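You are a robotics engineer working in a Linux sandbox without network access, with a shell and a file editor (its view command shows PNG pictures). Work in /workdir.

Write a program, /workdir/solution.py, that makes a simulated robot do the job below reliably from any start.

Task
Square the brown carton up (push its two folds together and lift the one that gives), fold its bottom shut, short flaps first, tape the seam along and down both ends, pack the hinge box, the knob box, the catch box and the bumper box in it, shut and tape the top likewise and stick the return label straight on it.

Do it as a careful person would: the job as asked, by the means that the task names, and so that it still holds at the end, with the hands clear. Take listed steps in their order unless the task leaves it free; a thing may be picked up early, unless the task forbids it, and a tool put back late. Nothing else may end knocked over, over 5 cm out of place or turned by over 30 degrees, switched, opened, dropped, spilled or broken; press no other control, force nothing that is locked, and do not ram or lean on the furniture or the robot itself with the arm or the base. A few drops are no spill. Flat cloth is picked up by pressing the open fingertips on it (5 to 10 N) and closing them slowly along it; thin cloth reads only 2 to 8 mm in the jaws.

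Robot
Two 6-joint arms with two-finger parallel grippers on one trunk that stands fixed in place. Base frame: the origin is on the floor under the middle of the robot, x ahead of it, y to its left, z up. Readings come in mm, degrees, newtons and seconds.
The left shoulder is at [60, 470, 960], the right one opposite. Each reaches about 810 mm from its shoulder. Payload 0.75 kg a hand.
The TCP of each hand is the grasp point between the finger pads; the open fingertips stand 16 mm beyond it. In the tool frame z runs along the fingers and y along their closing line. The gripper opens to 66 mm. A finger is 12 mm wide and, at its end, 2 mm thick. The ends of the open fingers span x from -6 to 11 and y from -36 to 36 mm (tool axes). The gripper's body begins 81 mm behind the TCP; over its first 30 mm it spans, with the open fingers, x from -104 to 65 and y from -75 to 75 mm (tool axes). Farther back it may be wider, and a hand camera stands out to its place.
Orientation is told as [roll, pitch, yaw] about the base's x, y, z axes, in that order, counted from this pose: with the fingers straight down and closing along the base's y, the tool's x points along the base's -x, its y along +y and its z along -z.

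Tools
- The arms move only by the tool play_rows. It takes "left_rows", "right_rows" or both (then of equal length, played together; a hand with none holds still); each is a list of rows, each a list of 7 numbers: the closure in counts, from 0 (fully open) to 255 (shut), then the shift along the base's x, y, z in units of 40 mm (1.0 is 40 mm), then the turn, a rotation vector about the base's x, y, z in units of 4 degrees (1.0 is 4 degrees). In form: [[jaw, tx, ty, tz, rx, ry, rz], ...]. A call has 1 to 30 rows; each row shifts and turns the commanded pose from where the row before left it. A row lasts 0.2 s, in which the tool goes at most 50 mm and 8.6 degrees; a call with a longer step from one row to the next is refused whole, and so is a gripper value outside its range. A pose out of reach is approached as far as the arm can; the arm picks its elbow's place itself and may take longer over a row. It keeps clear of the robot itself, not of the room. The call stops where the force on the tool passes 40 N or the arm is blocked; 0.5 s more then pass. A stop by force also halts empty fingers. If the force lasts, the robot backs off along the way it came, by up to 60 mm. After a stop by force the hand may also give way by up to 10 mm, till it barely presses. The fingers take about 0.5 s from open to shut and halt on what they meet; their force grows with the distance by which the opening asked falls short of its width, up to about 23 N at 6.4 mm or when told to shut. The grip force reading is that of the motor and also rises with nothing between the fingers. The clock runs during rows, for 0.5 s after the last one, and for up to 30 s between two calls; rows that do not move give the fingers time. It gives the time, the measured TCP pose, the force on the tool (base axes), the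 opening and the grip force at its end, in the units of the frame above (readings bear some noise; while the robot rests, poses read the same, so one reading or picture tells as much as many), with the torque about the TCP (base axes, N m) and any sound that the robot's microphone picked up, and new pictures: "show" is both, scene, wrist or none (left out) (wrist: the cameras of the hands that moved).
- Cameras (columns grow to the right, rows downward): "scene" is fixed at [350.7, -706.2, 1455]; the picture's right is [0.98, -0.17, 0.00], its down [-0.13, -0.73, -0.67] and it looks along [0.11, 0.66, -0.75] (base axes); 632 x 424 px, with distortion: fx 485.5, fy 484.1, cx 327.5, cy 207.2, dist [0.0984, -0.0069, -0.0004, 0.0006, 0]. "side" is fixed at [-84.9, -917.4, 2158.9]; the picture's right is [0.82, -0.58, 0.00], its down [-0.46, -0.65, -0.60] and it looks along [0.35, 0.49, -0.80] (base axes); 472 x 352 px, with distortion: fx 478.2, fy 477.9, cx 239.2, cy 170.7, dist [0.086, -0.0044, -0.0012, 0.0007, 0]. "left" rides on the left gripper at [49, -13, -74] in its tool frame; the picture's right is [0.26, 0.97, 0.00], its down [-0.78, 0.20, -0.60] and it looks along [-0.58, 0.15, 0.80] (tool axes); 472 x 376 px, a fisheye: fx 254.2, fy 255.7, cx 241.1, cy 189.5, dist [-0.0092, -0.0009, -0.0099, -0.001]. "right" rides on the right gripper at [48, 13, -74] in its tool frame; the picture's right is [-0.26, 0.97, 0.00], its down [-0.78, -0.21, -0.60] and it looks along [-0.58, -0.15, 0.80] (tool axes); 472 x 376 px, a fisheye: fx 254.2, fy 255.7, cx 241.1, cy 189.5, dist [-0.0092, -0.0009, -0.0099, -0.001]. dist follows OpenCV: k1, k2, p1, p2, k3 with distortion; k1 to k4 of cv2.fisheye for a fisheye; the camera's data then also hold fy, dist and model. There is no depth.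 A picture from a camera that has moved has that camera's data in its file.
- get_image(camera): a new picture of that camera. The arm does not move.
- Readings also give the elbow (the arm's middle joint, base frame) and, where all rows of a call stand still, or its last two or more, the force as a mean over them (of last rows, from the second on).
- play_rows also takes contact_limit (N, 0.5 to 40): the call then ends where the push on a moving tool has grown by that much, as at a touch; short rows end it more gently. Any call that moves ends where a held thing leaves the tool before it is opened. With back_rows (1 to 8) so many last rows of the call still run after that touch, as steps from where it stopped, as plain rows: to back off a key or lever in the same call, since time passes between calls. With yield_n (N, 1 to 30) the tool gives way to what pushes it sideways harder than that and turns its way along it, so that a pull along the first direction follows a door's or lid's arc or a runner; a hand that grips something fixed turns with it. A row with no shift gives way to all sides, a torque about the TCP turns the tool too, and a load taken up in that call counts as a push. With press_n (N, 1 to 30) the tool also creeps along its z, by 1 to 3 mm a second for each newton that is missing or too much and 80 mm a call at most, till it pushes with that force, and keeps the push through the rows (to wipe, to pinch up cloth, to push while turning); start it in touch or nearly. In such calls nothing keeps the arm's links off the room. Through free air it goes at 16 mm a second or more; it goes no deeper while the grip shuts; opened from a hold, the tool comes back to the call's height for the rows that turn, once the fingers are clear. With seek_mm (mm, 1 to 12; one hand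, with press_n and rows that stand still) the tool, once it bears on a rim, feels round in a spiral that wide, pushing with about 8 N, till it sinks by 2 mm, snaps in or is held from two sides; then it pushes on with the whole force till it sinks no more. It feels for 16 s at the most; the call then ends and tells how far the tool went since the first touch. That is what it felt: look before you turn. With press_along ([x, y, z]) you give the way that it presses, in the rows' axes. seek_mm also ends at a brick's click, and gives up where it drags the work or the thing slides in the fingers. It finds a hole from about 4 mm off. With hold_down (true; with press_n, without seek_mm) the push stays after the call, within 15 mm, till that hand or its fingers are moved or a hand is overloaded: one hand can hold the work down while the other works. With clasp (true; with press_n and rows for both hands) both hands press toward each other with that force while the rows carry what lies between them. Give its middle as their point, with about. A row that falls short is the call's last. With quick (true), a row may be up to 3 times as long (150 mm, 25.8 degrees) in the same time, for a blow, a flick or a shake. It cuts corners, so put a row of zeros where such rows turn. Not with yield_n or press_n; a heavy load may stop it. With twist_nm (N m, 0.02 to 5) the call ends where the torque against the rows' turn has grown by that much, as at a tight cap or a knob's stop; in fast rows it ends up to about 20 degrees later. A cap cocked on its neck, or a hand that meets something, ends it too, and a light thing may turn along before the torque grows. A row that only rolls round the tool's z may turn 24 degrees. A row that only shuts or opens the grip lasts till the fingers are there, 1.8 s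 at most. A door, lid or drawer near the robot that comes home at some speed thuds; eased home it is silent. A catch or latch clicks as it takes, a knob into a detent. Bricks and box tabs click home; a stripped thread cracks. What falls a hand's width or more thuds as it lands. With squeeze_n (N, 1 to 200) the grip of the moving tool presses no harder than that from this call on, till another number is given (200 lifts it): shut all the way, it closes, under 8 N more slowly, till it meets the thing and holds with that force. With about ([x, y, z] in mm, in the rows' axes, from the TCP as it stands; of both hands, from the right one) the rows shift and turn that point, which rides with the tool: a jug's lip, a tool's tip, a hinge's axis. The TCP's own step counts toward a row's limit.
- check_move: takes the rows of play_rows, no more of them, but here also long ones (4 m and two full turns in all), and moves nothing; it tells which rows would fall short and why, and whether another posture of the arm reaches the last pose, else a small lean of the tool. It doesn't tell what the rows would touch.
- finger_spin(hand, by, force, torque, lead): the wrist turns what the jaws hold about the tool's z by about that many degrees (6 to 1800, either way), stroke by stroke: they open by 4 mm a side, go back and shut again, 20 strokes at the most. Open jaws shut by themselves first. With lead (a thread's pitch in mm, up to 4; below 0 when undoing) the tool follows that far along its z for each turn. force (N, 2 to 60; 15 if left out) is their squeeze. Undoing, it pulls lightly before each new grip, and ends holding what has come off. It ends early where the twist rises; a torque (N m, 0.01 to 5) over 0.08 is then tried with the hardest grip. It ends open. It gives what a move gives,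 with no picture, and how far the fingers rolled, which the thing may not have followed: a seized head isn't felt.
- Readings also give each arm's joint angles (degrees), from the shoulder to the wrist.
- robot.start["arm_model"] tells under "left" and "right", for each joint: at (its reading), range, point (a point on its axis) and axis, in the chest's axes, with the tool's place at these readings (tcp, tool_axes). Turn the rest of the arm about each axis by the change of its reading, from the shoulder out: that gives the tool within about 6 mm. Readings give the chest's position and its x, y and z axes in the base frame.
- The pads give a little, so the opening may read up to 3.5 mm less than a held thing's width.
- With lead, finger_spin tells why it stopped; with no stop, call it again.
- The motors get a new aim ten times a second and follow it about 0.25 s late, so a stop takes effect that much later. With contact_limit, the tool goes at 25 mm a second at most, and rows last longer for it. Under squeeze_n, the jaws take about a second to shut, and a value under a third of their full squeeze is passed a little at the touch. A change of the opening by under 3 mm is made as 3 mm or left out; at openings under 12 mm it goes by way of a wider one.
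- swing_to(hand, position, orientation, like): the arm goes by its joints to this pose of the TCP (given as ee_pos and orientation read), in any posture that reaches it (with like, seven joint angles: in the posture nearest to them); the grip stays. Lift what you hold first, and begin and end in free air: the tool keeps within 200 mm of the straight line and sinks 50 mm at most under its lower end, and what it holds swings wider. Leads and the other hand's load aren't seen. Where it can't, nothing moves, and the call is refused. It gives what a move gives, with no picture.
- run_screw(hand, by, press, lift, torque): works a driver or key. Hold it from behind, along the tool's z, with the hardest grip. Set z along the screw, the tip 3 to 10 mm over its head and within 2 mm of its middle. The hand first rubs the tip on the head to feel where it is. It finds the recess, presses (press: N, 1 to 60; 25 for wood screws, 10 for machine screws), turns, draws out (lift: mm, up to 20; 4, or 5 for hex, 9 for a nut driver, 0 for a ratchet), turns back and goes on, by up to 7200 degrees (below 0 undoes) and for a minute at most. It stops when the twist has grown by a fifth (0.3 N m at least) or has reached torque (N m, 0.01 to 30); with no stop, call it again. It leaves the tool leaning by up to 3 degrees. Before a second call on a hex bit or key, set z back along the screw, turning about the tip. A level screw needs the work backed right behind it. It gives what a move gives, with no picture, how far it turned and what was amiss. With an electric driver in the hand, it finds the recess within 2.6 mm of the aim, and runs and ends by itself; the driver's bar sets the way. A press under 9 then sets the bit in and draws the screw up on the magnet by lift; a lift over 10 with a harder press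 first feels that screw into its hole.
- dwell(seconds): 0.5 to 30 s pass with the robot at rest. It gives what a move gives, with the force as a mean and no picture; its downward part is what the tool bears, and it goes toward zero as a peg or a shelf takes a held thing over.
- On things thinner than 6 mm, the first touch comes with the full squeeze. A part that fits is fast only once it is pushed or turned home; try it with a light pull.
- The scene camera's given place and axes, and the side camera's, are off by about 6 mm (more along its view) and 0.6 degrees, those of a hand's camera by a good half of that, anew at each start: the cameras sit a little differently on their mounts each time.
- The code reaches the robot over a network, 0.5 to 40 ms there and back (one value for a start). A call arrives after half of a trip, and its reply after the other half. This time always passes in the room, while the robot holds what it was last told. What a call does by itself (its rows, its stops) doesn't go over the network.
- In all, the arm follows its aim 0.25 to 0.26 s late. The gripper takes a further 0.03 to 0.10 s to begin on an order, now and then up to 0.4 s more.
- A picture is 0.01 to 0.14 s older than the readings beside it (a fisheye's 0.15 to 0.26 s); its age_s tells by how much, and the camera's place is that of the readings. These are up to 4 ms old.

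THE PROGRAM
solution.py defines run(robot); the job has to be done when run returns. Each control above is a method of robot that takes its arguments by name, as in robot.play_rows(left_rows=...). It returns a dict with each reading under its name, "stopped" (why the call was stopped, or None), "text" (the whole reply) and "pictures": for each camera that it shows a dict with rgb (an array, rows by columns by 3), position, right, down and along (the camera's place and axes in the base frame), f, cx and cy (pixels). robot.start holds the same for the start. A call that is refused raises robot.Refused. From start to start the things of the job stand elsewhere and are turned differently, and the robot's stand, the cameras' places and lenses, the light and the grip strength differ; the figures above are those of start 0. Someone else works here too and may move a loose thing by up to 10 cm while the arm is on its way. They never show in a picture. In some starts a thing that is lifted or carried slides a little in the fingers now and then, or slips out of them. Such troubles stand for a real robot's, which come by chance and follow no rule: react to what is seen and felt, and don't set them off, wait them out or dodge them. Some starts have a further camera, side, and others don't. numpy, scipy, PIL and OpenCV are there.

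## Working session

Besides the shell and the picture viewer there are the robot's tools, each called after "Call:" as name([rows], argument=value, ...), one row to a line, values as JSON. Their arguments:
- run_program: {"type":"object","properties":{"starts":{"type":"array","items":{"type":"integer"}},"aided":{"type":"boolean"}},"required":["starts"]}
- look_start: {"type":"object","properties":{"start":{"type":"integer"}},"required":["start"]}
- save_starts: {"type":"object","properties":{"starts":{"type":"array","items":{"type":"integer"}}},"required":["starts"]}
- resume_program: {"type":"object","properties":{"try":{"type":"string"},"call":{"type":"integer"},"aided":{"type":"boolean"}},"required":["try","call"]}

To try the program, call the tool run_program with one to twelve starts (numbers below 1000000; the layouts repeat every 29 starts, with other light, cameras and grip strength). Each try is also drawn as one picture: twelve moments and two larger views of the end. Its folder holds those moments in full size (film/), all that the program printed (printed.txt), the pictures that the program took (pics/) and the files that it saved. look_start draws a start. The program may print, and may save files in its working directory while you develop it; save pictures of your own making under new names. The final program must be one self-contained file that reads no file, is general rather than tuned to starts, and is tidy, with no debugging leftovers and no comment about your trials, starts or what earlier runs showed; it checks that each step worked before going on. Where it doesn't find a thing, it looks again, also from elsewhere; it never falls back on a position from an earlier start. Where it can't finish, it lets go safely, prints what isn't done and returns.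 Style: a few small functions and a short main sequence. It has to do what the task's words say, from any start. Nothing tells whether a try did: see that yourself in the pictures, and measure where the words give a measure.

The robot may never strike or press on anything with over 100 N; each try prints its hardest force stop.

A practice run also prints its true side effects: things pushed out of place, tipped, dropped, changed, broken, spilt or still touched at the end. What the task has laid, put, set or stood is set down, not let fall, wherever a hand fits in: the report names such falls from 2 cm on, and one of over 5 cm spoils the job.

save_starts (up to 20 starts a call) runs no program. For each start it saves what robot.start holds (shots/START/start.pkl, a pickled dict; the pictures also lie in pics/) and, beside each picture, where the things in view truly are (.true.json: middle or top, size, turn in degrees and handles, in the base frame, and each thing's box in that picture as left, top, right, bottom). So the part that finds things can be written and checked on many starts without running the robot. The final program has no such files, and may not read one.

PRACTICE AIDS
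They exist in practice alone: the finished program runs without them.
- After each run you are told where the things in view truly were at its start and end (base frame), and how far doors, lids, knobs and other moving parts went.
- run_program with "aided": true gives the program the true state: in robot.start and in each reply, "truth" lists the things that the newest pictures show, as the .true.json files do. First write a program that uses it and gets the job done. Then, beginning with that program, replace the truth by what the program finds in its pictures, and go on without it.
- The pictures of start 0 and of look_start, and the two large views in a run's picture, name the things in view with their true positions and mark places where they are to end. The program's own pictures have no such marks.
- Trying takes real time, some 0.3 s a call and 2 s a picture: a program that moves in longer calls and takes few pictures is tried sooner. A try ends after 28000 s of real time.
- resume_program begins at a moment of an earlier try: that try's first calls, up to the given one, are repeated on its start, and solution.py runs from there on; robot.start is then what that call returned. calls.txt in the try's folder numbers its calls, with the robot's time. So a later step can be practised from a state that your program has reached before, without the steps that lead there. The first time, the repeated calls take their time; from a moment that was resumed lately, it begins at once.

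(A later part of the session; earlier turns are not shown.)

```bash
cd /workdir; cat s/1geo.py s/2see.py s/3rig.py
```

```text
"""Erects, packs, tapes and labels the carton. Millimetres, degrees and newtons, in the base frame."""
import re
from contextlib import suppress

import cv2
import numpy as np
from scipy.linalg import block_diag
from scipy.spatial.transform import Rotation

TABLE = 740.0
UP = np.array([0.0, 0.0, 1.0])
SHOULDER = {"left": np.array([60.0, 470.0, 960.0]), "right": np.array([60.0, -470.0, 960.0])}
STIFFNESS = np.array([78.0, 250, 227, 38, 70, 10])  # N m per radian, from the waist to the wrist
TIP = 16.0
RIM, FLAP = 103, 74  # the height of the carton's walls, and what its open flaps add
OPEN, SHUT = 0, 255
BOXES = {"catch": (70, 44, 28), "bumper": (60, 40, 24), "hinge": (92, 50, 30), "knob": (78, 52, 40)}
BOX_PAINTS = {"catch": ("red", "white"), "bumper": ("yellow", "grass", "white"), "hinge": ("blue", "white"), "knob": ("green", "white")}
FOOTPRINT = np.array([(s, w, 0) for s in np.linspace(-0.5, 0.5, 7) for w in np.linspace(-0.5, 0.5, 5)])


class Failed(Exception):
    pass


# ---------------------------------------------------------------- geometry

def vec(*v):
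    return np.array(v, float)


def unit(v):
    return np.asarray(v, float) / np.linalg.norm(v)


def sin(deg):
    return np.sin(np.radians(deg))


def cos(deg):
    return np.cos(np.radians(deg))


def heading(deg):
    return vec(cos(deg), sin(deg), 0)


def bearing(v):
    return float(np.degrees(np.arctan2(v[1], v[0])))


def wrap(deg, about=0.0, period=360.0):
    return (deg - about + period / 2) % period - period / 2 + about


def spun(degrees):
    return cv2.Rodrigues(np.radians(degrees))[0]


def turn(axis, deg):
    return spun(unit(axis) * deg)


def rotvec(R):
    return Rotation.from_matrix(R).as_rotvec(degrees=True)


def tool(azimuth, tilt, roll=0.0):
    """Tool axes: the fingers lean from straight down by tilt towards azimuth, then roll about themselves."""
    return turn(UP, azimuth) @ turn((0, 1, 0), -tilt) @ np.diag([-1.0, 1, -1]) @ turn(UP, roll)


def at_tip(point, R, *jaw, aside=0.0):
    """The way point that puts the fingertips at a point; with aside, the upper fingertip that far from the middle (lower, if negative)."""
    return (point - TIP * R[:, 2] - np.sign(R[2, 1]) * aside * R[:, 1], R, *jaw)


def jaw_for(width):
    return int(round(SHUT * (1 - width / 66)))


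class Frame:
    """A place on the table, and the size of what stands there. Its coordinates are s along u, w along v and z above the table."""

    def __init__(self, x, y, yaw, size=(0, 0, 0)):
        self.c, self.yaw, self.u, self.v = vec(x, y, TABLE), yaw, heading(yaw), heading(yaw + 90)
        self.pose, self.size = vec(x, y, yaw), vec(*size)

    def at(self, s, w, z):
        return self.c + s * self.u + w * self.v + z * UP

    def of(self, p):
        return (p - self.c) @ np.array([self.u, self.v, UP]).T

    def moved(self, s, w, size=None):
        return Frame(*self.at(s, w, 0)[:2], self.yaw, self.size if size is None else size)

    def towards(self, other, share):
        return Frame(*(self.pose + share * (other.pose - self.pose)), self.size)

    def footprint(self):
        return self.c + FOOTPRINT * self.size @ np.array([self.u, self.v, UP])


def clearance(points, things):
    """How far the points keep from the nearest of some things; negative inside one."""
    gaps = [(abs(F.of(points)) - F.size * (0.5, 0.5, 1)).max(1).min() for F in things]
    return min(gaps, default=99)


def gap(F, things):
    return min(clearance(F.footprint(), things), *(clearance(thing.footprint(), [F]) for thing in things))


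# ---------------------------------------------------------------- the arm

def joints(side, p, R):
    """Waist, shoulder, elbow, forearm roll, wrist bend and wrist roll for a TCP pose; the arm is straight if it is too far."""
    w = p - 200 * R[:, 2] - SHOULDER[side]
    d = np.clip(np.linalg.norm(w), 60, 605.8)
    upper = np.degrees(np.arctan2(np.hypot(w[0], w[1]), w[2]) - np.arccos((305.9 ** 2 + d * d - 300 ** 2) / (2 * 305.9 * d)))
    fore = upper + 180 - np.degrees(np.arccos((305.9 ** 2 + 300 ** 2 - d * d) / (2 * 305.9 * 300)))
    M = tool(bearing(w), 180 - fore).T @ R
    return vec(bearing(w), upper - 11.3, fore - upper + 11.3, bearing(M[:, 2]), bearing((M[2, 2], np.hypot(*M[:2, 2]))), bearing((-M[2, 0], M[2, 1])))


def posed(side, q):
    """The TCP pose for these joint angles."""
    out, upper, fore = heading(q[0]), q[1] + 11.3, q[1] + q[2]
    wrist = SHOULDER[side] + 305.9 * (sin(upper) * out + cos(upper) * UP) + 300 * (sin(fore) * out + cos(fore) * UP)
    R = tool(q[0], 180 - fore) @ turn(UP, q[3]) @ turn((0, 1, 0), q[4]) @ turn(UP, q[5])
    return wrist + 200 * R[:, 2], R


def nudged(side, p, R, change):
    """The pose after the joints have turned a little."""
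    q = joints(side, p, R)
    after, R = posed(side, q + change)
    return p + after - posed(side, q)[0], R


def pushing(side, pose, force, torque=None):
    """The way point at which the soft joints, held at the pose, exert a force and a torque about the TCP (or else at the fingertips)."""
    p, R = pose[:2]
    torque = np.cross(TIP * R[:, 2], force) if torque is None else torque
    loads = [(q - p) @ force + np.radians(rotvec(Q @ R.T)) @ torque for q, Q in (nudged(side, p, R, e) for e in np.eye(6))]
    return (*nudged(side, p, R, 3.283 * vec(*loads) / STIFFNESS), *pose[2:])


def slack(side, p, R, *_):
    """The least that a pose leaves of the joints' ranges, the arm's reach and the way to its stand; negative where it can't be had."""
    q, reach = joints(side, p, R)[1:], 604 - np.linalg.norm(p - 200 * R[:, 2] - SHOULDER[side])
    stand = (p + BODY @ R.T - (195, 1e4, 855)).max(1).min()
    return min(*(q - (-99, -99, -168, 12, -168)), *((68, 175, 168, 122, 168) - q), reach, stand)


def ease(side, path):
    """The least slack along a path; negative where the wrist would have to flip."""
    flips = np.abs(np.diff([joints(side, *w[:2]) for w in path], axis=0)).max(initial=0) > 170
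    return min(-50 if flips else 99, *(slack(side, *w) for w in path))


def lattice(x, y, z):
    return np.stack(np.meshgrid(*(np.linspace(a, b, 2 + int((b - a) / 14)) for a, b in (x, y, z))), -1).reshape(-1, 3)


# Points of the hand behind its fingers, in tool axes: finger roots, rail, both cameras and wrist.
BODY = np.vstack([lattice((-37, 20), (-60, 60), (-75, -52)), lattice((-22, 22), (-75, 75), (-100, -75)), lattice((45, 65), (-26, 26), (-92, -72)),
                  lattice((-104, -55), (-21, 21), (-125, -80)), lattice((-28, 28), (-35, 35), (-215, -100))])
FINGERS = np.array([(x, side * (33 + thick * share), z) for z, thick in ((16, 2), (4, 7), (-8, 13), (-20, 18), (-35, 25))
                    for x in (-7, 11) for side in (-1, 1) for share in (0, 1)], float)
HAND = np.vstack([BODY, FINGERS])


def above(p, R, floor):
    """The pose, raised if need be till all of the hand is that high above the table."""
    return p + max(0, TABLE + floor - p[2] - (HAND @ R[2]).min()) * UP, R


def within_reach(side, p, R):
    """The pose, drawn towards the shoulder if it would stretch the arm."""
    w = p - 200 * R[:, 2] - SHOULDER[side]
    excess = np.hypot(*w[:2]) - np.sqrt(max(598 ** 2 - w[2] ** 2, 0))
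    return p - max(excess, 0) * heading(bearing(w)), R


def cloud(p, R, *_):
    return p + HAND @ R.T


# ---------------------------------------------------------------- pictures

# Each paint's typical log(red / green) and log(blue / green), once the picture is balanced on the table's colour.
PAINTS = {"table": [(-.29, 0), (-.21, -.01)], "dark": [(0, 0), (-.06, .08), (.05, -.09)], "card": [(.19, -.28), (.26, -.41)],
          "orange": [(.4, -.53), (.42, -.8)], "yellow": [(.21, -.95), (.18, -.68)], "red": [(.7, -.08)], "blue": [(-.4, .42), (-.22, .3)],
          "green": [(-.47, -.35), (-.28, -.2)], "grass": [(0, -.33), (-.03, -.6), (-.04, -.82), (.08, -.48)], "white": []}
CARD = ("card", "orange")
CAMERAS = ("left", "right", "scene", "side")


class Calibration:
    """For each camera, the error of its mounting (shift, turn) and the zero errors of the six joints that carry it."""

    def __init__(self):
        self.errors, self.balance = np.zeros((4, 12)), {}
        on_hand, fixed = [2.5] * 3 + [0.3] * 3 + [1, 0.8, 1, 2.5, 2, 2.5], [5] * 3 + [0.5] * 3 + [1] * 6
        self.trust = np.diag(vec(*on_hand * 2, *fixed * 2) ** -2)

    def of(self, camera):
        return self.errors[CAMERAS.index(camera)]


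def paint_map(rgb, camera, balances):
    """The index of each pixel's paint."""
    level = np.log(cv2.GaussianBlur(rgb, (0, 0), 0.7) + 4)
    tone = np.dstack([level[..., 0] - level[..., 1], level[..., 2] - level[..., 1], level.mean(-1)])
    table = tone[(tone[..., 0] < -0.17) & (abs(tone[..., 1]) < 0.16) & (tone[..., 2] > 3.8)]
    if len(table) > 6000:
        balances[camera] = np.median(table, axis=0) + (0.29, 0, 0)
    tone -= balances.get(camera, vec(0, 0, 4.7))
    kinds, samples = zip(*[(i, s) for i, paint in enumerate(PAINTS.values()) for s in paint])
    paint = np.uint8(kinds)[np.argmin([(tone[..., 0] - a) ** 2 + (tone[..., 1] - b) ** 2 for a, b in samples], axis=0)]
    paint[(paint == 1) & (tone[..., 2] > 0.05)] = len(PAINTS) - 1
    paint[rgb.max(-1) < 22] = 1
    return paint


class View:
    """A picture and its camera, which is fixed or rides on a hand whose pose was read."""

    def __init__(self, camera, data, calibration, read=None):
        self.camera, self.data, self.calibration, self.read = camera, data, calibration, read
        self.rgb = np.float32(data["rgb"])
        self.paint = paint_map(self.rgb, camera, calibration.balance)
        p, R = read or (np.zeros(3), np.eye(3))
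        self.mount = (data["position"] - p) @ R, R.T @ np.column_stack([data[k] for k in ("right", "down", "along")])

    def shows(self, paints, hiding=("dark",)):
        """1 where the picture has one of the paints, 0 where something may hide them, else -1."""
        return np.float32([1 if name in paints else 0 if name in hiding else -1 for name in PAINTS])[self.paint]

    def place(self, errors=None):
        errors = self.calibration.of(self.camera) if errors is None else errors
        p, R = nudged(self.camera, *self.read, errors[6:]) if self.read else (np.zeros(3), np.eye(3))
        return p + R @ (self.mount[0] + errors[:3]), R @ self.mount[1] @ spun(errors[3:6])

    def pixels(self, points, errors=None):
        origin, axes = self.place(errors)
        x, y, z = np.moveaxis((points - origin) @ axes, -1, 0)
        k = self.data["dist"]
        if self.data["model"] == "fisheye":
            r = np.hypot(x, y) + 1e-9
            angle = np.arctan2(r, z)
            scale = angle / r * np.polyval([*k[3::-1], 1], np.minimum(angle, 1.2) ** 2)
        else:
            z = np.maximum(z, 1)
            scale = np.polyval([k[4], k[1], k[0], 1], np.minimum((x * x + y * y) / z / z, 1.5)) / z
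        return np.stack([self.data["f"] * x * scale + self.data["cx"], self.data["fy"] * y * scale + self.data["cy"]], -1)


def sample(image, pixels, smooth=cv2.INTER_NEAREST):
    return cv2.remap(image, np.float32(pixels), None, smooth)


def rim(faces, count=12):
    """Points round each four-cornered face."""
    return faces[:, :, None] + (np.arange(count) + 0.5)[:, None] / count * (np.roll(faces, -1, 1) - faces)[:, :, None]


def cover(view, pixels):
    mask = np.zeros(view.paint.shape, np.uint8)
    for face in pixels:
        cv2.fillPoly(mask, [np.int32(8 * np.clip(face.reshape(-1, 2), -3000, 3000))], 1, shift=3)
    return mask


def match(view, evidence, pixels, reach):
    """The points of a thing's outline that have an edge of the picture within reach: their numbers, normals, edge places and
    weights. Last, how much outline lies on an edge, and how much is in plain sight."""
    mask, along = cover(view, pixels), np.gradient(pixels, axis=2).reshape(-1, 2)
    pixels, step = pixels.reshape(-1, 2), np.linalg.norm(along, axis=1)
    normal = along[:, ::-1] * (1, -1) / (step[:, None] + 1e-9)
    outward = np.diff(np.int8(sample(mask, pixels[:, None] + vec(2.5, -2.5)[:, None] * normal[:, None])))[:, 0]
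    which = np.flatnonzero(outward * (pixels > 4).all(1) * (pixels < vec(*mask.shape[::-1]) - 5).all(1))
    if not len(which):
        return which, normal[which], pixels[which], step[which], np.zeros(2)
    normal, offsets = normal[which] * outward[which, None], np.arange(-reach - 4.0, reach + 5)
    lines = pixels[which, None] + offsets[:, None] * normal[:, None]
    seen = sample(evidence, lines)
    edge = cv2.filter2D(seen, -1, vec(1, 1, 1, 0, 0, 0, -1, -1, -1)[None] / 6) > 0.8
    nearest = offsets[np.argmin(np.where(edge, abs(offsets), 99), axis=1)]
    slope = np.linalg.norm(np.gradient(sample(view.rgb, lines, cv2.INTER_LINEAR), axis=1), axis=2)
    weight = slope ** 4 * edge * (abs(offsets - nearest[:, None]) < 4) + 1e-9
    shift, found, share = weight @ offsets / weight.sum(1), edge.any(1), np.minimum(step[which], 12) / 12
    agrees = found & (abs(shift) < 2.5)
    plain = agrees | (seen[:, [reach, -reach - 1]] != 0).all(1)
    return which[found], normal[found], (pixels[which] + shift[:, None] * normal)[found], share[found], vec(share @ agrees, share @ plain)


def slopes_of(view, outlines, errors, found):
    """How far each matched point misses its edge, and how that changes with the shape's parameters and the camera's errors."""
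    which, normal, edges = found[:3]
    miss = lambda points, errors: ((view.pixels(points.reshape(-1, 3)[which], errors) - edges) * normal).sum(1)
    base = miss(outlines[0], errors)
    changed = [miss(points, errors) for points in outlines[1:]] + [miss(outlines[0], errors + 0.01 * e) for e in np.eye(12)]
    return base, (np.array(changed) - base).T / 0.01


class Fit:
    """A shape's parameters, fitted to its outline in some views together with the calibration and a little play in each view."""

    def __init__(self, shape, guess, doubt, views, evidence, reaches=(30, 22, 14, 8, 5, 5)):
        self.calibration, n = views[0].calibration, len(guess)
        prior = np.r_[guess, self.calibration.errors.ravel(), np.zeros(6 * len(views))]
        trust = block_diag(np.diag((vec(*doubt) + 1e-3) ** -2), self.calibration.trust, np.diag(np.tile([1.0] * 3 + [16] * 3, len(views))))
        spread = np.zeros((len(views), 12, len(prior)))
        for i, view in enumerate(views):
            spread[i, :, n + 12 * CAMERAS.index(view.camera):][:, :12] = np.eye(12)
            spread[i, :6, n + 48 + 6 * i:][:, :6] = np.eye(6)
        x = prior.copy()
        for reach in reaches:
            outlines = [rim(shape(*x[:n] + 0.01 * e)) for e in np.eye(n + 1, n, -1)]
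            found = [match(view, seen, view.pixels(outlines[0], to @ x), reach) for view, seen, to in zip(views, evidence, spread)]
            parts = [slopes_of(view, outlines, to @ x, f) for view, to, f in zip(views, spread, found)]
            slopes = np.vstack([s @ np.vstack([np.eye(n, len(x)), to]) for (_, s), to in zip(parts, spread)])
            base, share, step = np.concatenate([b for b, _ in parts]), np.concatenate([f[3] for f in found]), np.zeros(len(x))
            for _ in range(6):
                weighted = slopes.T * share / 6 / (1 + ((base + slopes @ step) / (0.3 * reach)) ** 2) ** 2
                step = -np.linalg.solve(weighted @ slopes + trust, weighted @ base + trust @ (x - prior))
            x += step
        covariance = np.linalg.inv(weighted @ slopes + trust)
        self.values, self.doubt = x[:n], np.sqrt(np.diag(covariance))[:n]
        self.errors, self.covariance = x[n:n + 48].reshape(4, 12), covariance[n:n + 48, n:n + 48]
        self.agreed, self.plain = sum(f[4] for f in found)
        self.score, self.share = 2 * self.agreed - self.plain, self.agreed / (self.plain + 1)

    def learn(self):
        self.calibration.errors, self.calibration.trust = self.errors, np.linalg.inv(self.covariance)


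def scan(shape, guess, span, turns, views, evidence, cell=5):
    """Likely poses of a shape, best first: its shadow as cast from each camera is slid over that picture's plan of the table."""
    faces = shape(*guess)
    level, half = faces[..., 2].mean(), int(1.6 * abs(faces[..., :2] - guess[:2]).max() / cell) + 4
    steps = cell * np.arange(-(span // cell) - half, span // cell + half + 1)
    grid = np.dstack(np.broadcast_arrays(guess[0] + steps, guess[1] + steps[:, None], level))
    plans, found = [sample(seen, view.pixels(grid)) for view, seen in zip(views, evidence)], []
    for by in turns:
        pose, score = guess + by * np.eye(len(guess))[2], 0
        faces = shape(*pose)
        for view, plan in zip(views, plans):
            eye, mask = view.place()[0], np.zeros((2 * half + 1,) * 2, np.float32)
            shadow = eye + (faces - eye) * (eye[2] - level) / np.maximum(eye[2] - faces[..., 2:], 20)
            for face in (shadow[..., :2] - guess[:2]) / cell + half:
                cv2.fillPoly(mask, [np.int32(8 * face)], 1, shift=3)
            ring = cv2.dilate(mask, np.ones((7, 7))) - mask
            score = score + cv2.matchTemplate(plan, mask - ring * np.float32(min(1, mask.sum() / (ring.sum() + 1))), cv2.TM_CCORR)
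        _, best, _, place = cv2.minMaxLoc(score)
        pose[:2] += cell * (vec(*place) - span // cell)
        found.append((best, pose))
    return [pose for _, pose in sorted(found, key=lambda f: -f[0])]


def find(shape, paints, guess, views, span, turns, doubt=(), hiding=("dark",), reaches=(14, 10, 7, 5, 5), tries=2):
    """The best fit of a shape of these paints within span of the guess."""
    stressed = [view.shows(paints[:1], (*hiding, *paints)) for view in views]
    starts = scan(shape, vec(*guess), span, turns, views, [np.maximum(seen, (1 + 2 * ("white" in paints[1:])) * seen) for seen in stressed])
    evidence = [view.shows(paints, hiding) for view in views]
    return max((Fit(shape, pose, (30, 30, 20, *doubt), views, evidence, reaches) for pose in starts[:tries]), key=lambda fit: fit.score)


# ---------------------------------------------------------------- the things' shapes

def block(F, s, w, z):
    """The six faces of a block that spans these ranges in a frame."""
    corners = np.array([F.at(a, b, c) for a in s for b in w for c in z])
    return corners[[[0, 1, 3, 2], [4, 5, 7, 6], [0, 1, 5, 4], [2, 3, 7, 6], [0, 2, 6, 4], [1, 3, 7, 5]]]


def box_shape(length, width, height):
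    return lambda x, y, yaw, z=0.0: block(Frame(x, y, yaw), (-length / 2, length / 2), (-width / 2, width / 2), (z, z + height))


def flat_carton(x, y, yaw):
    F = Frame(x, y, yaw)
    return np.concatenate([block(F, (-186, 35), (-127, 127), (0, 4)), block(F, (35, 186), (-123, 123), (2, 6)),
                           block(F, (-186, -35), (-123, 123), (6, 10)), block(F, (-35, 186), (-127, 127), (9, 12.5))])


def lying_carton(x, y, yaw, angle, end):
    """The carton on its front wall, with its short walls raised by an angle and its far end at w = end."""
    F = Frame(x, y, yaw)
    ring = [(-113 + 226 * i + 155 * k * cos(angle), 157 * k * sin(angle)) for i, k in ((0, 0), (1, 0), (1, 1), (0, 1))]
    walls = [[F.at(s, w, z) for (s, z), w in ((a, end), (b, end), (b, -126), (a, -126))] for a, b in zip(ring, ring[1:] + ring[:1])]
    return np.array(walls + [[F.at(s, end, z) for s, z in ring]] * int(end < 100))


def upright_carton(x, y, yaw, skew, top, near, far, left, right):
    """The carton with the rim of its walls at the height top, and its four upper flaps folded in by these angles."""
    F = Frame(x, y, yaw)
    F.v = heading(yaw + 90 + skew)
    faces = [*block(F, (-113.5, 113.5), (-78.5, 78.5), (0, top))]
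    for side, angle, short in ((-1, near, left), (1, far, right)):
        w, z = side * (77.5 - 76 * sin(angle)), top + 1 + 76 * cos(angle)
        faces.append([F.at(-110, side * 77.5, top), F.at(110, side * 77.5, top), F.at(110, w, z), F.at(-110, w, z)])
        s, z = side * (112.5 - 76 * sin(short)), top - 3 + 76 * cos(short)
        faces.append([F.at(side * 112.5, -74, top - 3), F.at(side * 112.5, 74, top - 3), F.at(s, 74, z), F.at(s, -74, z)])
    return np.array(faces)


def label_shape(z):
    return lambda x, y, yaw: block(Frame(x, y, yaw), (-38, 38), (-57, 57), (z, z))[5:]


# The tape gun's blue handle and hub, from the middle of its roller, in the axes that it has lying on the table.
SECTION = [(25.8, -15), (40.8, -15), (44.3, -11.5), (44.3, 11.5), (40.8, 15), (25.8, 15), (22.3, 11.5), (22.3, -11.5)]
HANDLE = np.array([[(x0, *a), (x0, *b), (x1, *b), (x1, *a)] for a, b in zip(SECTION, SECTION[1:] + SECTION[:1])
                   for x0, x1 in ((-296.5, -240), (-240, -166.5))])
HUB = np.array([[(38 * cos(a + b) - 107, 38 * sin(a + b) + 59.5, 24) for b in (0, 30, 180, 210)] for a in range(0, 180, 30)])


def lying_gun(side):
    """The gun with its roll up (side 1) or, after a fall, down (side -1)."""
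    parts = (np.vstack([HANDLE, HUB * (1, 1, side)]) + (141.5, -51, 1)) * (1, side, side) @ turn((0, 1, 0), 5 * min(side, 0)).T
    return lambda x, y, yaw: Frame(x, y, yaw).at(0, 0, 28 + side) + parts @ turn(UP, yaw).T


# ---------------------------------------------------------------- moving and looking

class Hand:
    """One arm: its pose as read, the reading aimed at, and the command that should bring that reading about."""

    def __init__(self, name, calibration):
        self.name, self.calibration, self.jaw = name, calibration, OPEN

    def corrected(self, p, R, sign=1):
        return nudged(self.name, p, R, sign * self.calibration.of(self.name)[6:])

    @property
    def pose(self):
        return self.corrected(*self.reading)

    @property
    def aim(self):
        return self.corrected(*self.target)

    def tip(self, aside=0.0):
        p, R = self.pose
        return p + TIP * R[:, 2] + np.sign(R[2, 1]) * aside * R[:, 1]

    def read(self, reply, anew):
        R = Rotation.from_euler("xyz", reply[self.name + "_orientation"], degrees=True).as_matrix() @ tool(0, 0)
        self.reading, self.width = (vec(*reply[self.name + "_ee_pos"]), R), reply[self.name + "_gripper_width"]
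        self.force = vec(*reply[self.name + "_contact_force"])
        if anew:
            self.target, self.drift = self.reading, np.zeros(3)
            self.command = self.lead(*self.aim, self.jaw)

    def trim(self, off):
        """What the hand is off its aim in free air goes into the next command."""
        self.command = (self.command[0] + off, *self.command[1:])

    def lead(self, p, R, jaw):
        """Makes the pose the hand's aim, and gives the command that allows for the joints' errors, sag and friction."""
        before, self.target, self.jaw = joints(self.name, *self.target), self.corrected(p, R, -1), jaw
        q = joints(self.name, *self.target)
        self.drift = np.clip(self.drift + (q - before)[:3] / 0.15, -1, 1)
        load = 6.6 * sin(q[1] + 11.3) + 4.0 * sin(q[1] + q[2])
        extra = vec(0.1, 0.28 + 0.06 * load, 0.42) * self.drift - vec(0, 0.25 + 0.11 * load, 0.45)
        return (*nudged(self.name, *self.target, np.r_[extra, 0, 0, 0]), jaw)


def split(poses, goals, length, angle):
    """Steps from the poses to the goals, as many for every hand, within a length, an angle and what shoulder and elbow do with ease."""
    n = 1
    for h in goals:
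        (p, R), (p1, R1) = poses[h][:2], goals[h][:2]
        a, b = joints(h.name, p, R), joints(h.name, p1, R1)
        n = int(np.ceil(max(n, np.linalg.norm(p1 - p) / length, np.linalg.norm(rotvec(R1 @ R.T)) / angle,
                            abs(b[1] - a[1]) / np.interp(b[1], (25, 55), (7, 4)), abs(b[2] - a[2]) / 9)))
    between = lambda a, b, k: (a[0] + k * (b[0] - a[0]), spun(k * rotvec(b[1] @ a[1].T)) @ a[1], b[2])
    return [{h: between(poses[h], goals[h], k / n) for h in goals} for k in range(1, n + 1)]


def flight(hand, goal, floor):
    """Way points that rise, cross joint by joint with all of the hand above the floor height, and come down on the goal."""
    lifted = lambda pose: within_reach(hand.name, *above(*pose[:2], floor))
    a, b = (joints(hand.name, *lifted(pose)) for pose in (hand.aim, goal))
    way = [lifted(posed(hand.name, a + (b - a) * k)) for k in np.linspace(0, 1, 7)]
    return way[:1] + [(*pose, *goal[2:]) for pose in way[1:]] + [goal]


class Rig:
    """The two arms and the cameras."""

    def __init__(self, robot):
        self.robot, self.calibration = robot, Calibration()
        self.left, self.right = self.hands = Hand("left", self.calibration), Hand("right", self.calibration)
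        self.note(robot.start, True)
        self.first = [self.view(*item) for item in robot.start["pictures"].items()]
        self.fixed = [view.camera for view in self.first if not view.read]

    def note(self, reply, anew=False):
        self.reply = reply
        for hand in self.hands:
            hand.read(reply, anew)

    def view(self, camera, data):
        return View(camera, data, self.calibration, {hand.name: hand.reading for hand in self.hands}.get(camera))

    def look(self, *cameras):
        return [self.view(name, self.robot.get_image(camera=name)["pictures"][name]) for name in cameras]

    def move(self, paths, speed=150.0, spin=35.0, rest=0, **options):
        """The hands go through their way points (TCP, axes[, jaw]) together. Gives the sounds heard meanwhile."""
        paths = {h: [path] if isinstance(path, tuple) else path for h, path in paths.items()}
        steps, heard = [{h: h.command for h in paths}], ""
        for i in range(max(map(len, paths.values()))):
            goals = {h: (*path[min(i, len(path) - 1)], h.jaw)[:3] for h, path in paths.items()}
            for step in split({h: h.aim for h in paths}, goals, 0.2 * speed, 0.2 * spin):
                steps += split(steps[-1], {h: h.lead(*step[h]) for h in paths}, 49.0, 8.4)
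        steps += steps[-1:] * rest
        for first in range(0, len(steps) - 1, 30):
            part, rows = steps[first:first + 31], {}
            for h in paths:
                poses, h.command = [step[h] for step in part], part[-1][h]
                rows[h.name + "_rows"] = [[int(b[2]), *((b[0] - a[0]) / 40).tolist(), *(rotvec(b[1] @ a[1].T) / 4).tolist()]
                                          for a, b in zip(poses, poses[1:])]
            reply = self.robot.play_rows(**rows, **options)
            short = re.findall(r"short by ([\d.]+) mm and ([\d.]+) degrees", reply["text"])
            off = max(np.linalg.norm(reply[h.name + "_ee_pos"] - h.command[0]) for h in paths)
            stop = reply["stopped"] or ("out of reach" if any(float(mm) > 12 or float(deg) > 6 or off > 45 for mm, deg in short) else None)
            self.note(reply, bool(stop))
            if stop:
                raise Failed(f"a move was stopped: {stop}")
            heard += reply.get("heard") or ""
        return heard

    def settle(self, paths, speed=150.0, spin=35.0):
        """A move that comes to rest in free air."""
        self.move(paths, speed, spin, rest=2)
        for hand in paths:
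            hand.trim(hand.reading[0] - hand.target[0])

    def fly(self, goals, floor=195):
        self.settle({h: flight(h, goal, floor) for h, goal in goals.items()}, 220, 42)

    def shift(self, hand, by, **options):
        p, R = hand.aim
        self.move({hand: (p + by, R)}, **options)

    def grip(self, hand, jaw, rest=2, **options):
        self.move({hand: (*hand.aim, jaw)}, rest=rest, **options)

    def wait(self, seconds):
        self.note(self.robot.dwell(seconds=seconds))


def gaze(target, distance, azimuth, tilt, roll=0.0):
    """The hand's pose that has a target well in view of its camera, beside the fingers."""
    R = tool(azimuth, tilt, roll)
    return target - R @ vec(48 - distance * sin(15), 0, distance * cos(15) - 74), R
```

```bash
cd /workdir; cat s/4job.py s/5boxes.py
```

```text
# ---------------------------------------------------------------- finding the things

# Pairs of looks at the table, for the left and the right hand: target x and y, distance, azimuth, tilt and roll.
SURVEY = [((600, 170, 340, -25, 12, 0), (450, 0, 380, 65, 32, -20)), ((430, 200, 360, -5, 15, -30), (440, -170, 360, 40, 8, 35)),
          ((430, -20, 370, -85, 22, -35), (470, -330, 380, -20, 20, -35)), ((440, -160, 380, -45, 32, 20), (520, -520, 400, -5, 0, 0))]
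HOME = {"left": (vec(340, 300, 1020), tool(-35, 15)), "right": (vec(340, -380, 1020), tool(35, 15))}


class Job(Rig):
    """The robot, and what is known of the things on the table."""

    def __init__(self, robot):
        super().__init__(robot)
        self.boxes, self.attempt = {}, 0
        self.carton = self.gun = self.feeder = self.table = self.spot = self.gun_rest = self.held = None

    def things(self, *but):
        return [F for F in (*self.boxes.values(), self.carton, self.gun, self.feeder) if F not in but]

    def inside(self, points):
        """How far the points keep from the table's edge."""
        return min(cv2.pointPolygonTest(self.table, tuple(p[:2]), True) for p in points)

    def park(self, *hands):
        away = {h: (*HOME[h.name], OPEN) for h in hands if np.linalg.norm(h.aim[0] - HOME[h.name][0]) > 5}
        if away:
            self.fly(away)

    def look_round(self, aside=0.0):
        views = []
        for pair in SURVEY:
            self.fly({h: (*above(*gaze(vec(x, y + aside, TABLE), *rest), 195), OPEN) for h, (x, y, *rest) in zip(self.hands, pair)})
            views += self.look("left", "right")
        return views + self.look(*self.fixed)


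def sure(fit, share=0.7, least=15):
    return fit.share > share and fit.agreed > least


def find_flat(views, near=None):
    guess, span = ((450, -250, -85), 300) if near is None else (near.pose, 130)
    fit = find(flat_carton, ["card"], guess, views, span, range(-45, 46, 10), reaches=(40, 30, 22, 14, 8, 5, 5))
    if sure(fit, 0.75, 80):
        fit.learn()
        return Frame(*fit.values, (372, 254, 13))


def find_box(name, views, near=None):
    """A box as it lies: on its bottom or, after a fall, on a side or an end."""
    length, width, height = BOXES[name]
    guess, span = ((450, 60, 0), 340) if near is None else (near.pose, 130)
    best = None
    for size in ((length, width, height), (length, height, width), (width, height, length)):
        fit = find(box_shape(*size), BOX_PAINTS[name], guess, views, span, range(0, 180, 20))
        if best is None or fit.score > best[0].score:
            best = fit, size
        if sure(fit, 0.85):
            break
    if sure(best[0]):
        if len(views) > 2:
            best[0].learn()
        return Frame(*best[0].values, best[1])


def find_gun(views, near=None):
    guess, span, turns = ((480, -480, 0), 300, 180) if near is None else (near.pose, 130, 72)
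    fits = {side: find(lying_gun(side), ["blue"], guess, views, span, range(-turns, turns, 12), hiding=("dark", "white")[:1 + (side < 0)])
            for side in (1, -1)}
    side = max(fits, key=lambda side: fits[side].score)
    if sure(fits[side]):
        F = Frame(*fits[side].values, (307, 125, 58))
        F.side = side
        return F


def find_feeder(views, near=None, span=130):
    """The feeder with the end of the label that stands out from it, found by that label."""
    guess, span = ((600, 170, -90), 260) if near is None else (near.moved(0, -15).pose, span)
    fit = find(label_shape(75), ["white"], guess, views, span, range(-45, 46, 15), hiding=())
    if sure(fit, 0.3, 20):
        return Frame(*fit.values).moved(0, 15, (120, 144, 77))


def find_table(views):
    """The outline of the table's top."""
    grid = np.dstack([*np.mgrid[150:800:5, -900:600:5], np.full((130, 300), TABLE)])
    seen = sum(sample(view.shows(["table"]), view.pixels(grid)) > 0 for view in views)
    return cv2.convexHull(np.float32(grid[cv2.morphologyEx(np.uint8(seen > 1), cv2.MORPH_OPEN, np.ones((7, 7))) > 0][:, :2]))


def survey(job):
    """Looks the table over with both hands, which also calibrates them, till everything is found."""
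    for aside in (0, 60, -60):
        views = job.look_round(aside) + [view for view in job.first if view.read and not aside]
        job.carton = find_flat(views)
        job.boxes = {name: find_box(name, views) for name in BOXES}
        job.carton, job.gun, job.feeder = find_flat(views, job.carton), find_gun(views), find_feeder(views)
        if None not in job.things():
            job.table, job.gun_rest = find_table(views), job.gun
            return
    raise Failed("not all things were found on the table")


# ---------------------------------------------------------------- carrying boxes

def grasp(box, flip, tilt, lean=0.0, ahead=0.0, floor=0.0):
    """The hand astride a box, which it takes across its width near the top, with the fingers tilted along its length."""
    way, height = heading(box.yaw + flip), max(box.size[2] - 17, 7 + 0.3 * abs(lean))
    return at_tip(box.at(0, 0, floor + height) + (ahead + 14 * sin(tilt)) * way, turn(way, lean) @ tool(box.yaw + flip, tilt))


def raised(pose, by):
    return (pose[0] + by * UP, *pose[1:])


def drawn_back(pose, by):
    return (pose[0] - by * pose[1][:, 2], *pose[1:])


def merit(hand, pose, things):
    """How easy a pose is for the arm, and how clear of the table and the things."""
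    points = cloud(*pose)
    return 2 * min(slack(hand.name, *pose), 10) + min(clearance(points, things), points[:len(BODY), 2].min() - TABLE, 12)


def free_places(job, name):
    """The best free places for a box on the left part of the table, with their worth."""
    box = job.boxes[name]
    others = [F.moved(0, 0, F.size + (0, 30, 0)) for F in job.things(box)]

    def worth(F):
        points = F.moved(0, 0, F.size + (0, 10, 0)).footprint()
        least = points[:, 1].min()
        wish = 2 * min(least - 130, 0) + 0.03 * min(least, 230) - 0.01 * F.c[0] + 3 * abs(F.u[1])
        return 2 * min(clearance(points, others), 8) + 2 * min(job.inside(points[[0, 4, -5, -1]]) - 8, 0) + wish
    places = [Frame(x, y, yaw, box.size) for x in range(290, 590, 15) for y in range(160, 360, 10) for yaw in (-90, -45, 0)]
    return sorted(((worth(F), F) for F in places), key=lambda place: -place[0])[:40]


def plan_carry(job, name, places):
    """The merit of the left hand's best way to carry a box to one of the places, that place, and the grasps at both ends."""
    hand, box, things = job.left, job.boxes[name], job.things(job.boxes[name])
    holds = [(flip, tilt, lean) for flip in (0, 180) for tilt in (0, 12, 24, 36) for lean in (0, -8, 8)]
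    holds = sorted(((merit(hand, grasp(box, *h), things) - 0.1 * h[1] - 0.4 * abs(h[2]), h) for h in holds), key=lambda h: -h[0])[:5]
    plans = [(first + worth + merit(hand, grasp(F, flip, *h[1:]), things), F, grasp(box, *h), grasp(F, flip, *h[1:]))
             for first, h in holds for worth, F in places for flip in (0, 180)]
    return max(plans, key=lambda plan: plan[0])


def hover(job, hand, pose, floor):
    """Brings the hand to where its camera sees what it would grasp at this pose, and gives that picture."""
    job.fly({hand: (*within_reach(hand.name, *above(*drawn_back(pose, 135), 75)), OPEN)}, floor)
    return job.look(hand.name)


def search(job, finder):
    """Looks for a thing that isn't where it was."""
    for aside in (0, 60):
        found = finder(job.look_round(aside))
        if found:
            job.park(*job.hands)
            return found
    raise Failed("a thing is no longer to be found")


def holding(hand, width):
    return width - 7 < hand.width < width + 4


def pick_box(job, hand, name, pose_for, floor):
    """Looks at a box from above its grasp, and takes it. False if it lies elsewhere or wasn't caught."""
    before = job.boxes[name]
    box = find_box(name, hover(job, hand, pose_for(before), floor), before)
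    job.boxes[name] = box or search(job, lambda views: find_box(name, views))
    if not box or np.linalg.norm(box.c - before.c) > 25 or abs(wrap(box.yaw - before.yaw, 0, 180)) > 15 or any(box.size != before.size):
        return False
    pose = pose_for(Frame(*box.pose[:2], wrap(box.yaw, before.yaw, 180), box.size))
    job.settle({hand: within_reach(hand.name, *raised(pose, 45))})
    job.move({hand: pose}, speed=70)
    job.grip(hand, SHUT)
    if not holding(hand, box.size[1]):
        job.grip(hand, OPEN)
    job.move({hand: within_reach(hand.name, *raised(pose, 65))}, speed=100)
    return holding(hand, box.size[1])


def carry(job, name, places):
    """The left hand takes a box to one of the places, which a function gives."""
    hand = job.left
    job.park(job.right)
    for _ in range(8):
        before = job.boxes[name]
        _, place, taken, put = plan_carry(job, name, places())
        follow = lambda F: (F.at(*before.of(taken[0])), turn(UP, F.yaw - before.yaw) @ taken[1])
        if slack("left", *taken) < 6 or clearance(cloud(*taken), job.things(before)) < -2:
            draw_nearer(job, name)
        elif pick_box(job, hand, name, follow, 90 + job.carton.size[2]):
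            job.fly({hand: within_reach(hand.name, *raised(put, 55))}, 105)
            if holding(hand, before.size[1]):
                job.move({hand: raised(put, -1)}, speed=70)
                job.grip(hand, OPEN)
                job.move({hand: within_reach(hand.name, *raised(put, 50))})
                job.boxes[name] = place
                return
    raise Failed(f"the {name} box could not be moved")


def pressing(hand, track):
    """The hand's easiest way along a track for its shut fingertips."""
    ways = [[at_tip(p, tool(bearing(p - SHOULDER[hand.name]), tilt), SHUT) for p in track] for tilt in (0, 12, 24, 36, 44)]
    return max(ways, key=lambda way: min(ease(hand.name, way), 12))


def drag(job, tracks):
    """Presses one hand or both on a thing, and slides it over the table along their tracks."""
    ways = {h: pressing(h, track) for h, track in tracks.items()}
    job.park(*set(job.hands) - set(ways))
    job.fly({h: raised(way[0], 35) for h, way in ways.items()}, 110)
    job.move({h: raised(way[0], 1) for h, way in ways.items()}, speed=80)
    job.move(ways, speed=60, rest=2, press_n=6, press_along=[0, 0, -1])
    job.settle({h: raised(way[-1], 45) for h, way in ways.items()})


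def draw_nearer(job, name):
    """Slides a box along a free way towards the left arm. It is pressed behind its middle, lest it tip."""
    box = job.boxes[name]
    after = lambda by: Frame(*(box.pose + by), box.size)
    room = lambda by: min(clearance(after(k * by).footprint(), job.things(box)) for k in (0.3, 0.6, 1, 1.2))
    by = max((90 * heading(a) for a in range(60, 220, 10)), key=lambda by: min(room(by), 15) + min(job.inside([box.c + by]), 70)
             - 0.2 * np.linalg.norm(box.c + by - SHOULDER["left"]))
    track = box.at(0, 0, box.size[2]) + np.outer((-0.13, 0.87), by)
    drag(job, {max(job.hands, key=lambda h: ease(h.name, pressing(h, track))): track})
    job.park(*job.hands)
    job.fly({job.left: gaze(box.c + by, 380, bearing(box.c + by - SHOULDER["left"]), 30)})
    job.boxes[name] = find_box(name, job.look("left"), after(by)) or search(job, lambda views: find_box(name, views))


def make_room(job):
    """Moves the boxes that lie where the carton is handled to the left, the easiest first."""
    for _ in BOXES:
        names = [name for name, box in job.boxes.items() if box.footprint()[:, 1].min() < 120]
        if names:
            name = max(names, key=lambda n: plan_carry(job, n, free_places(job, n))[0] + 0.02 * job.boxes[n].c[1])
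            carry(job, name, lambda: free_places(job, name))
```

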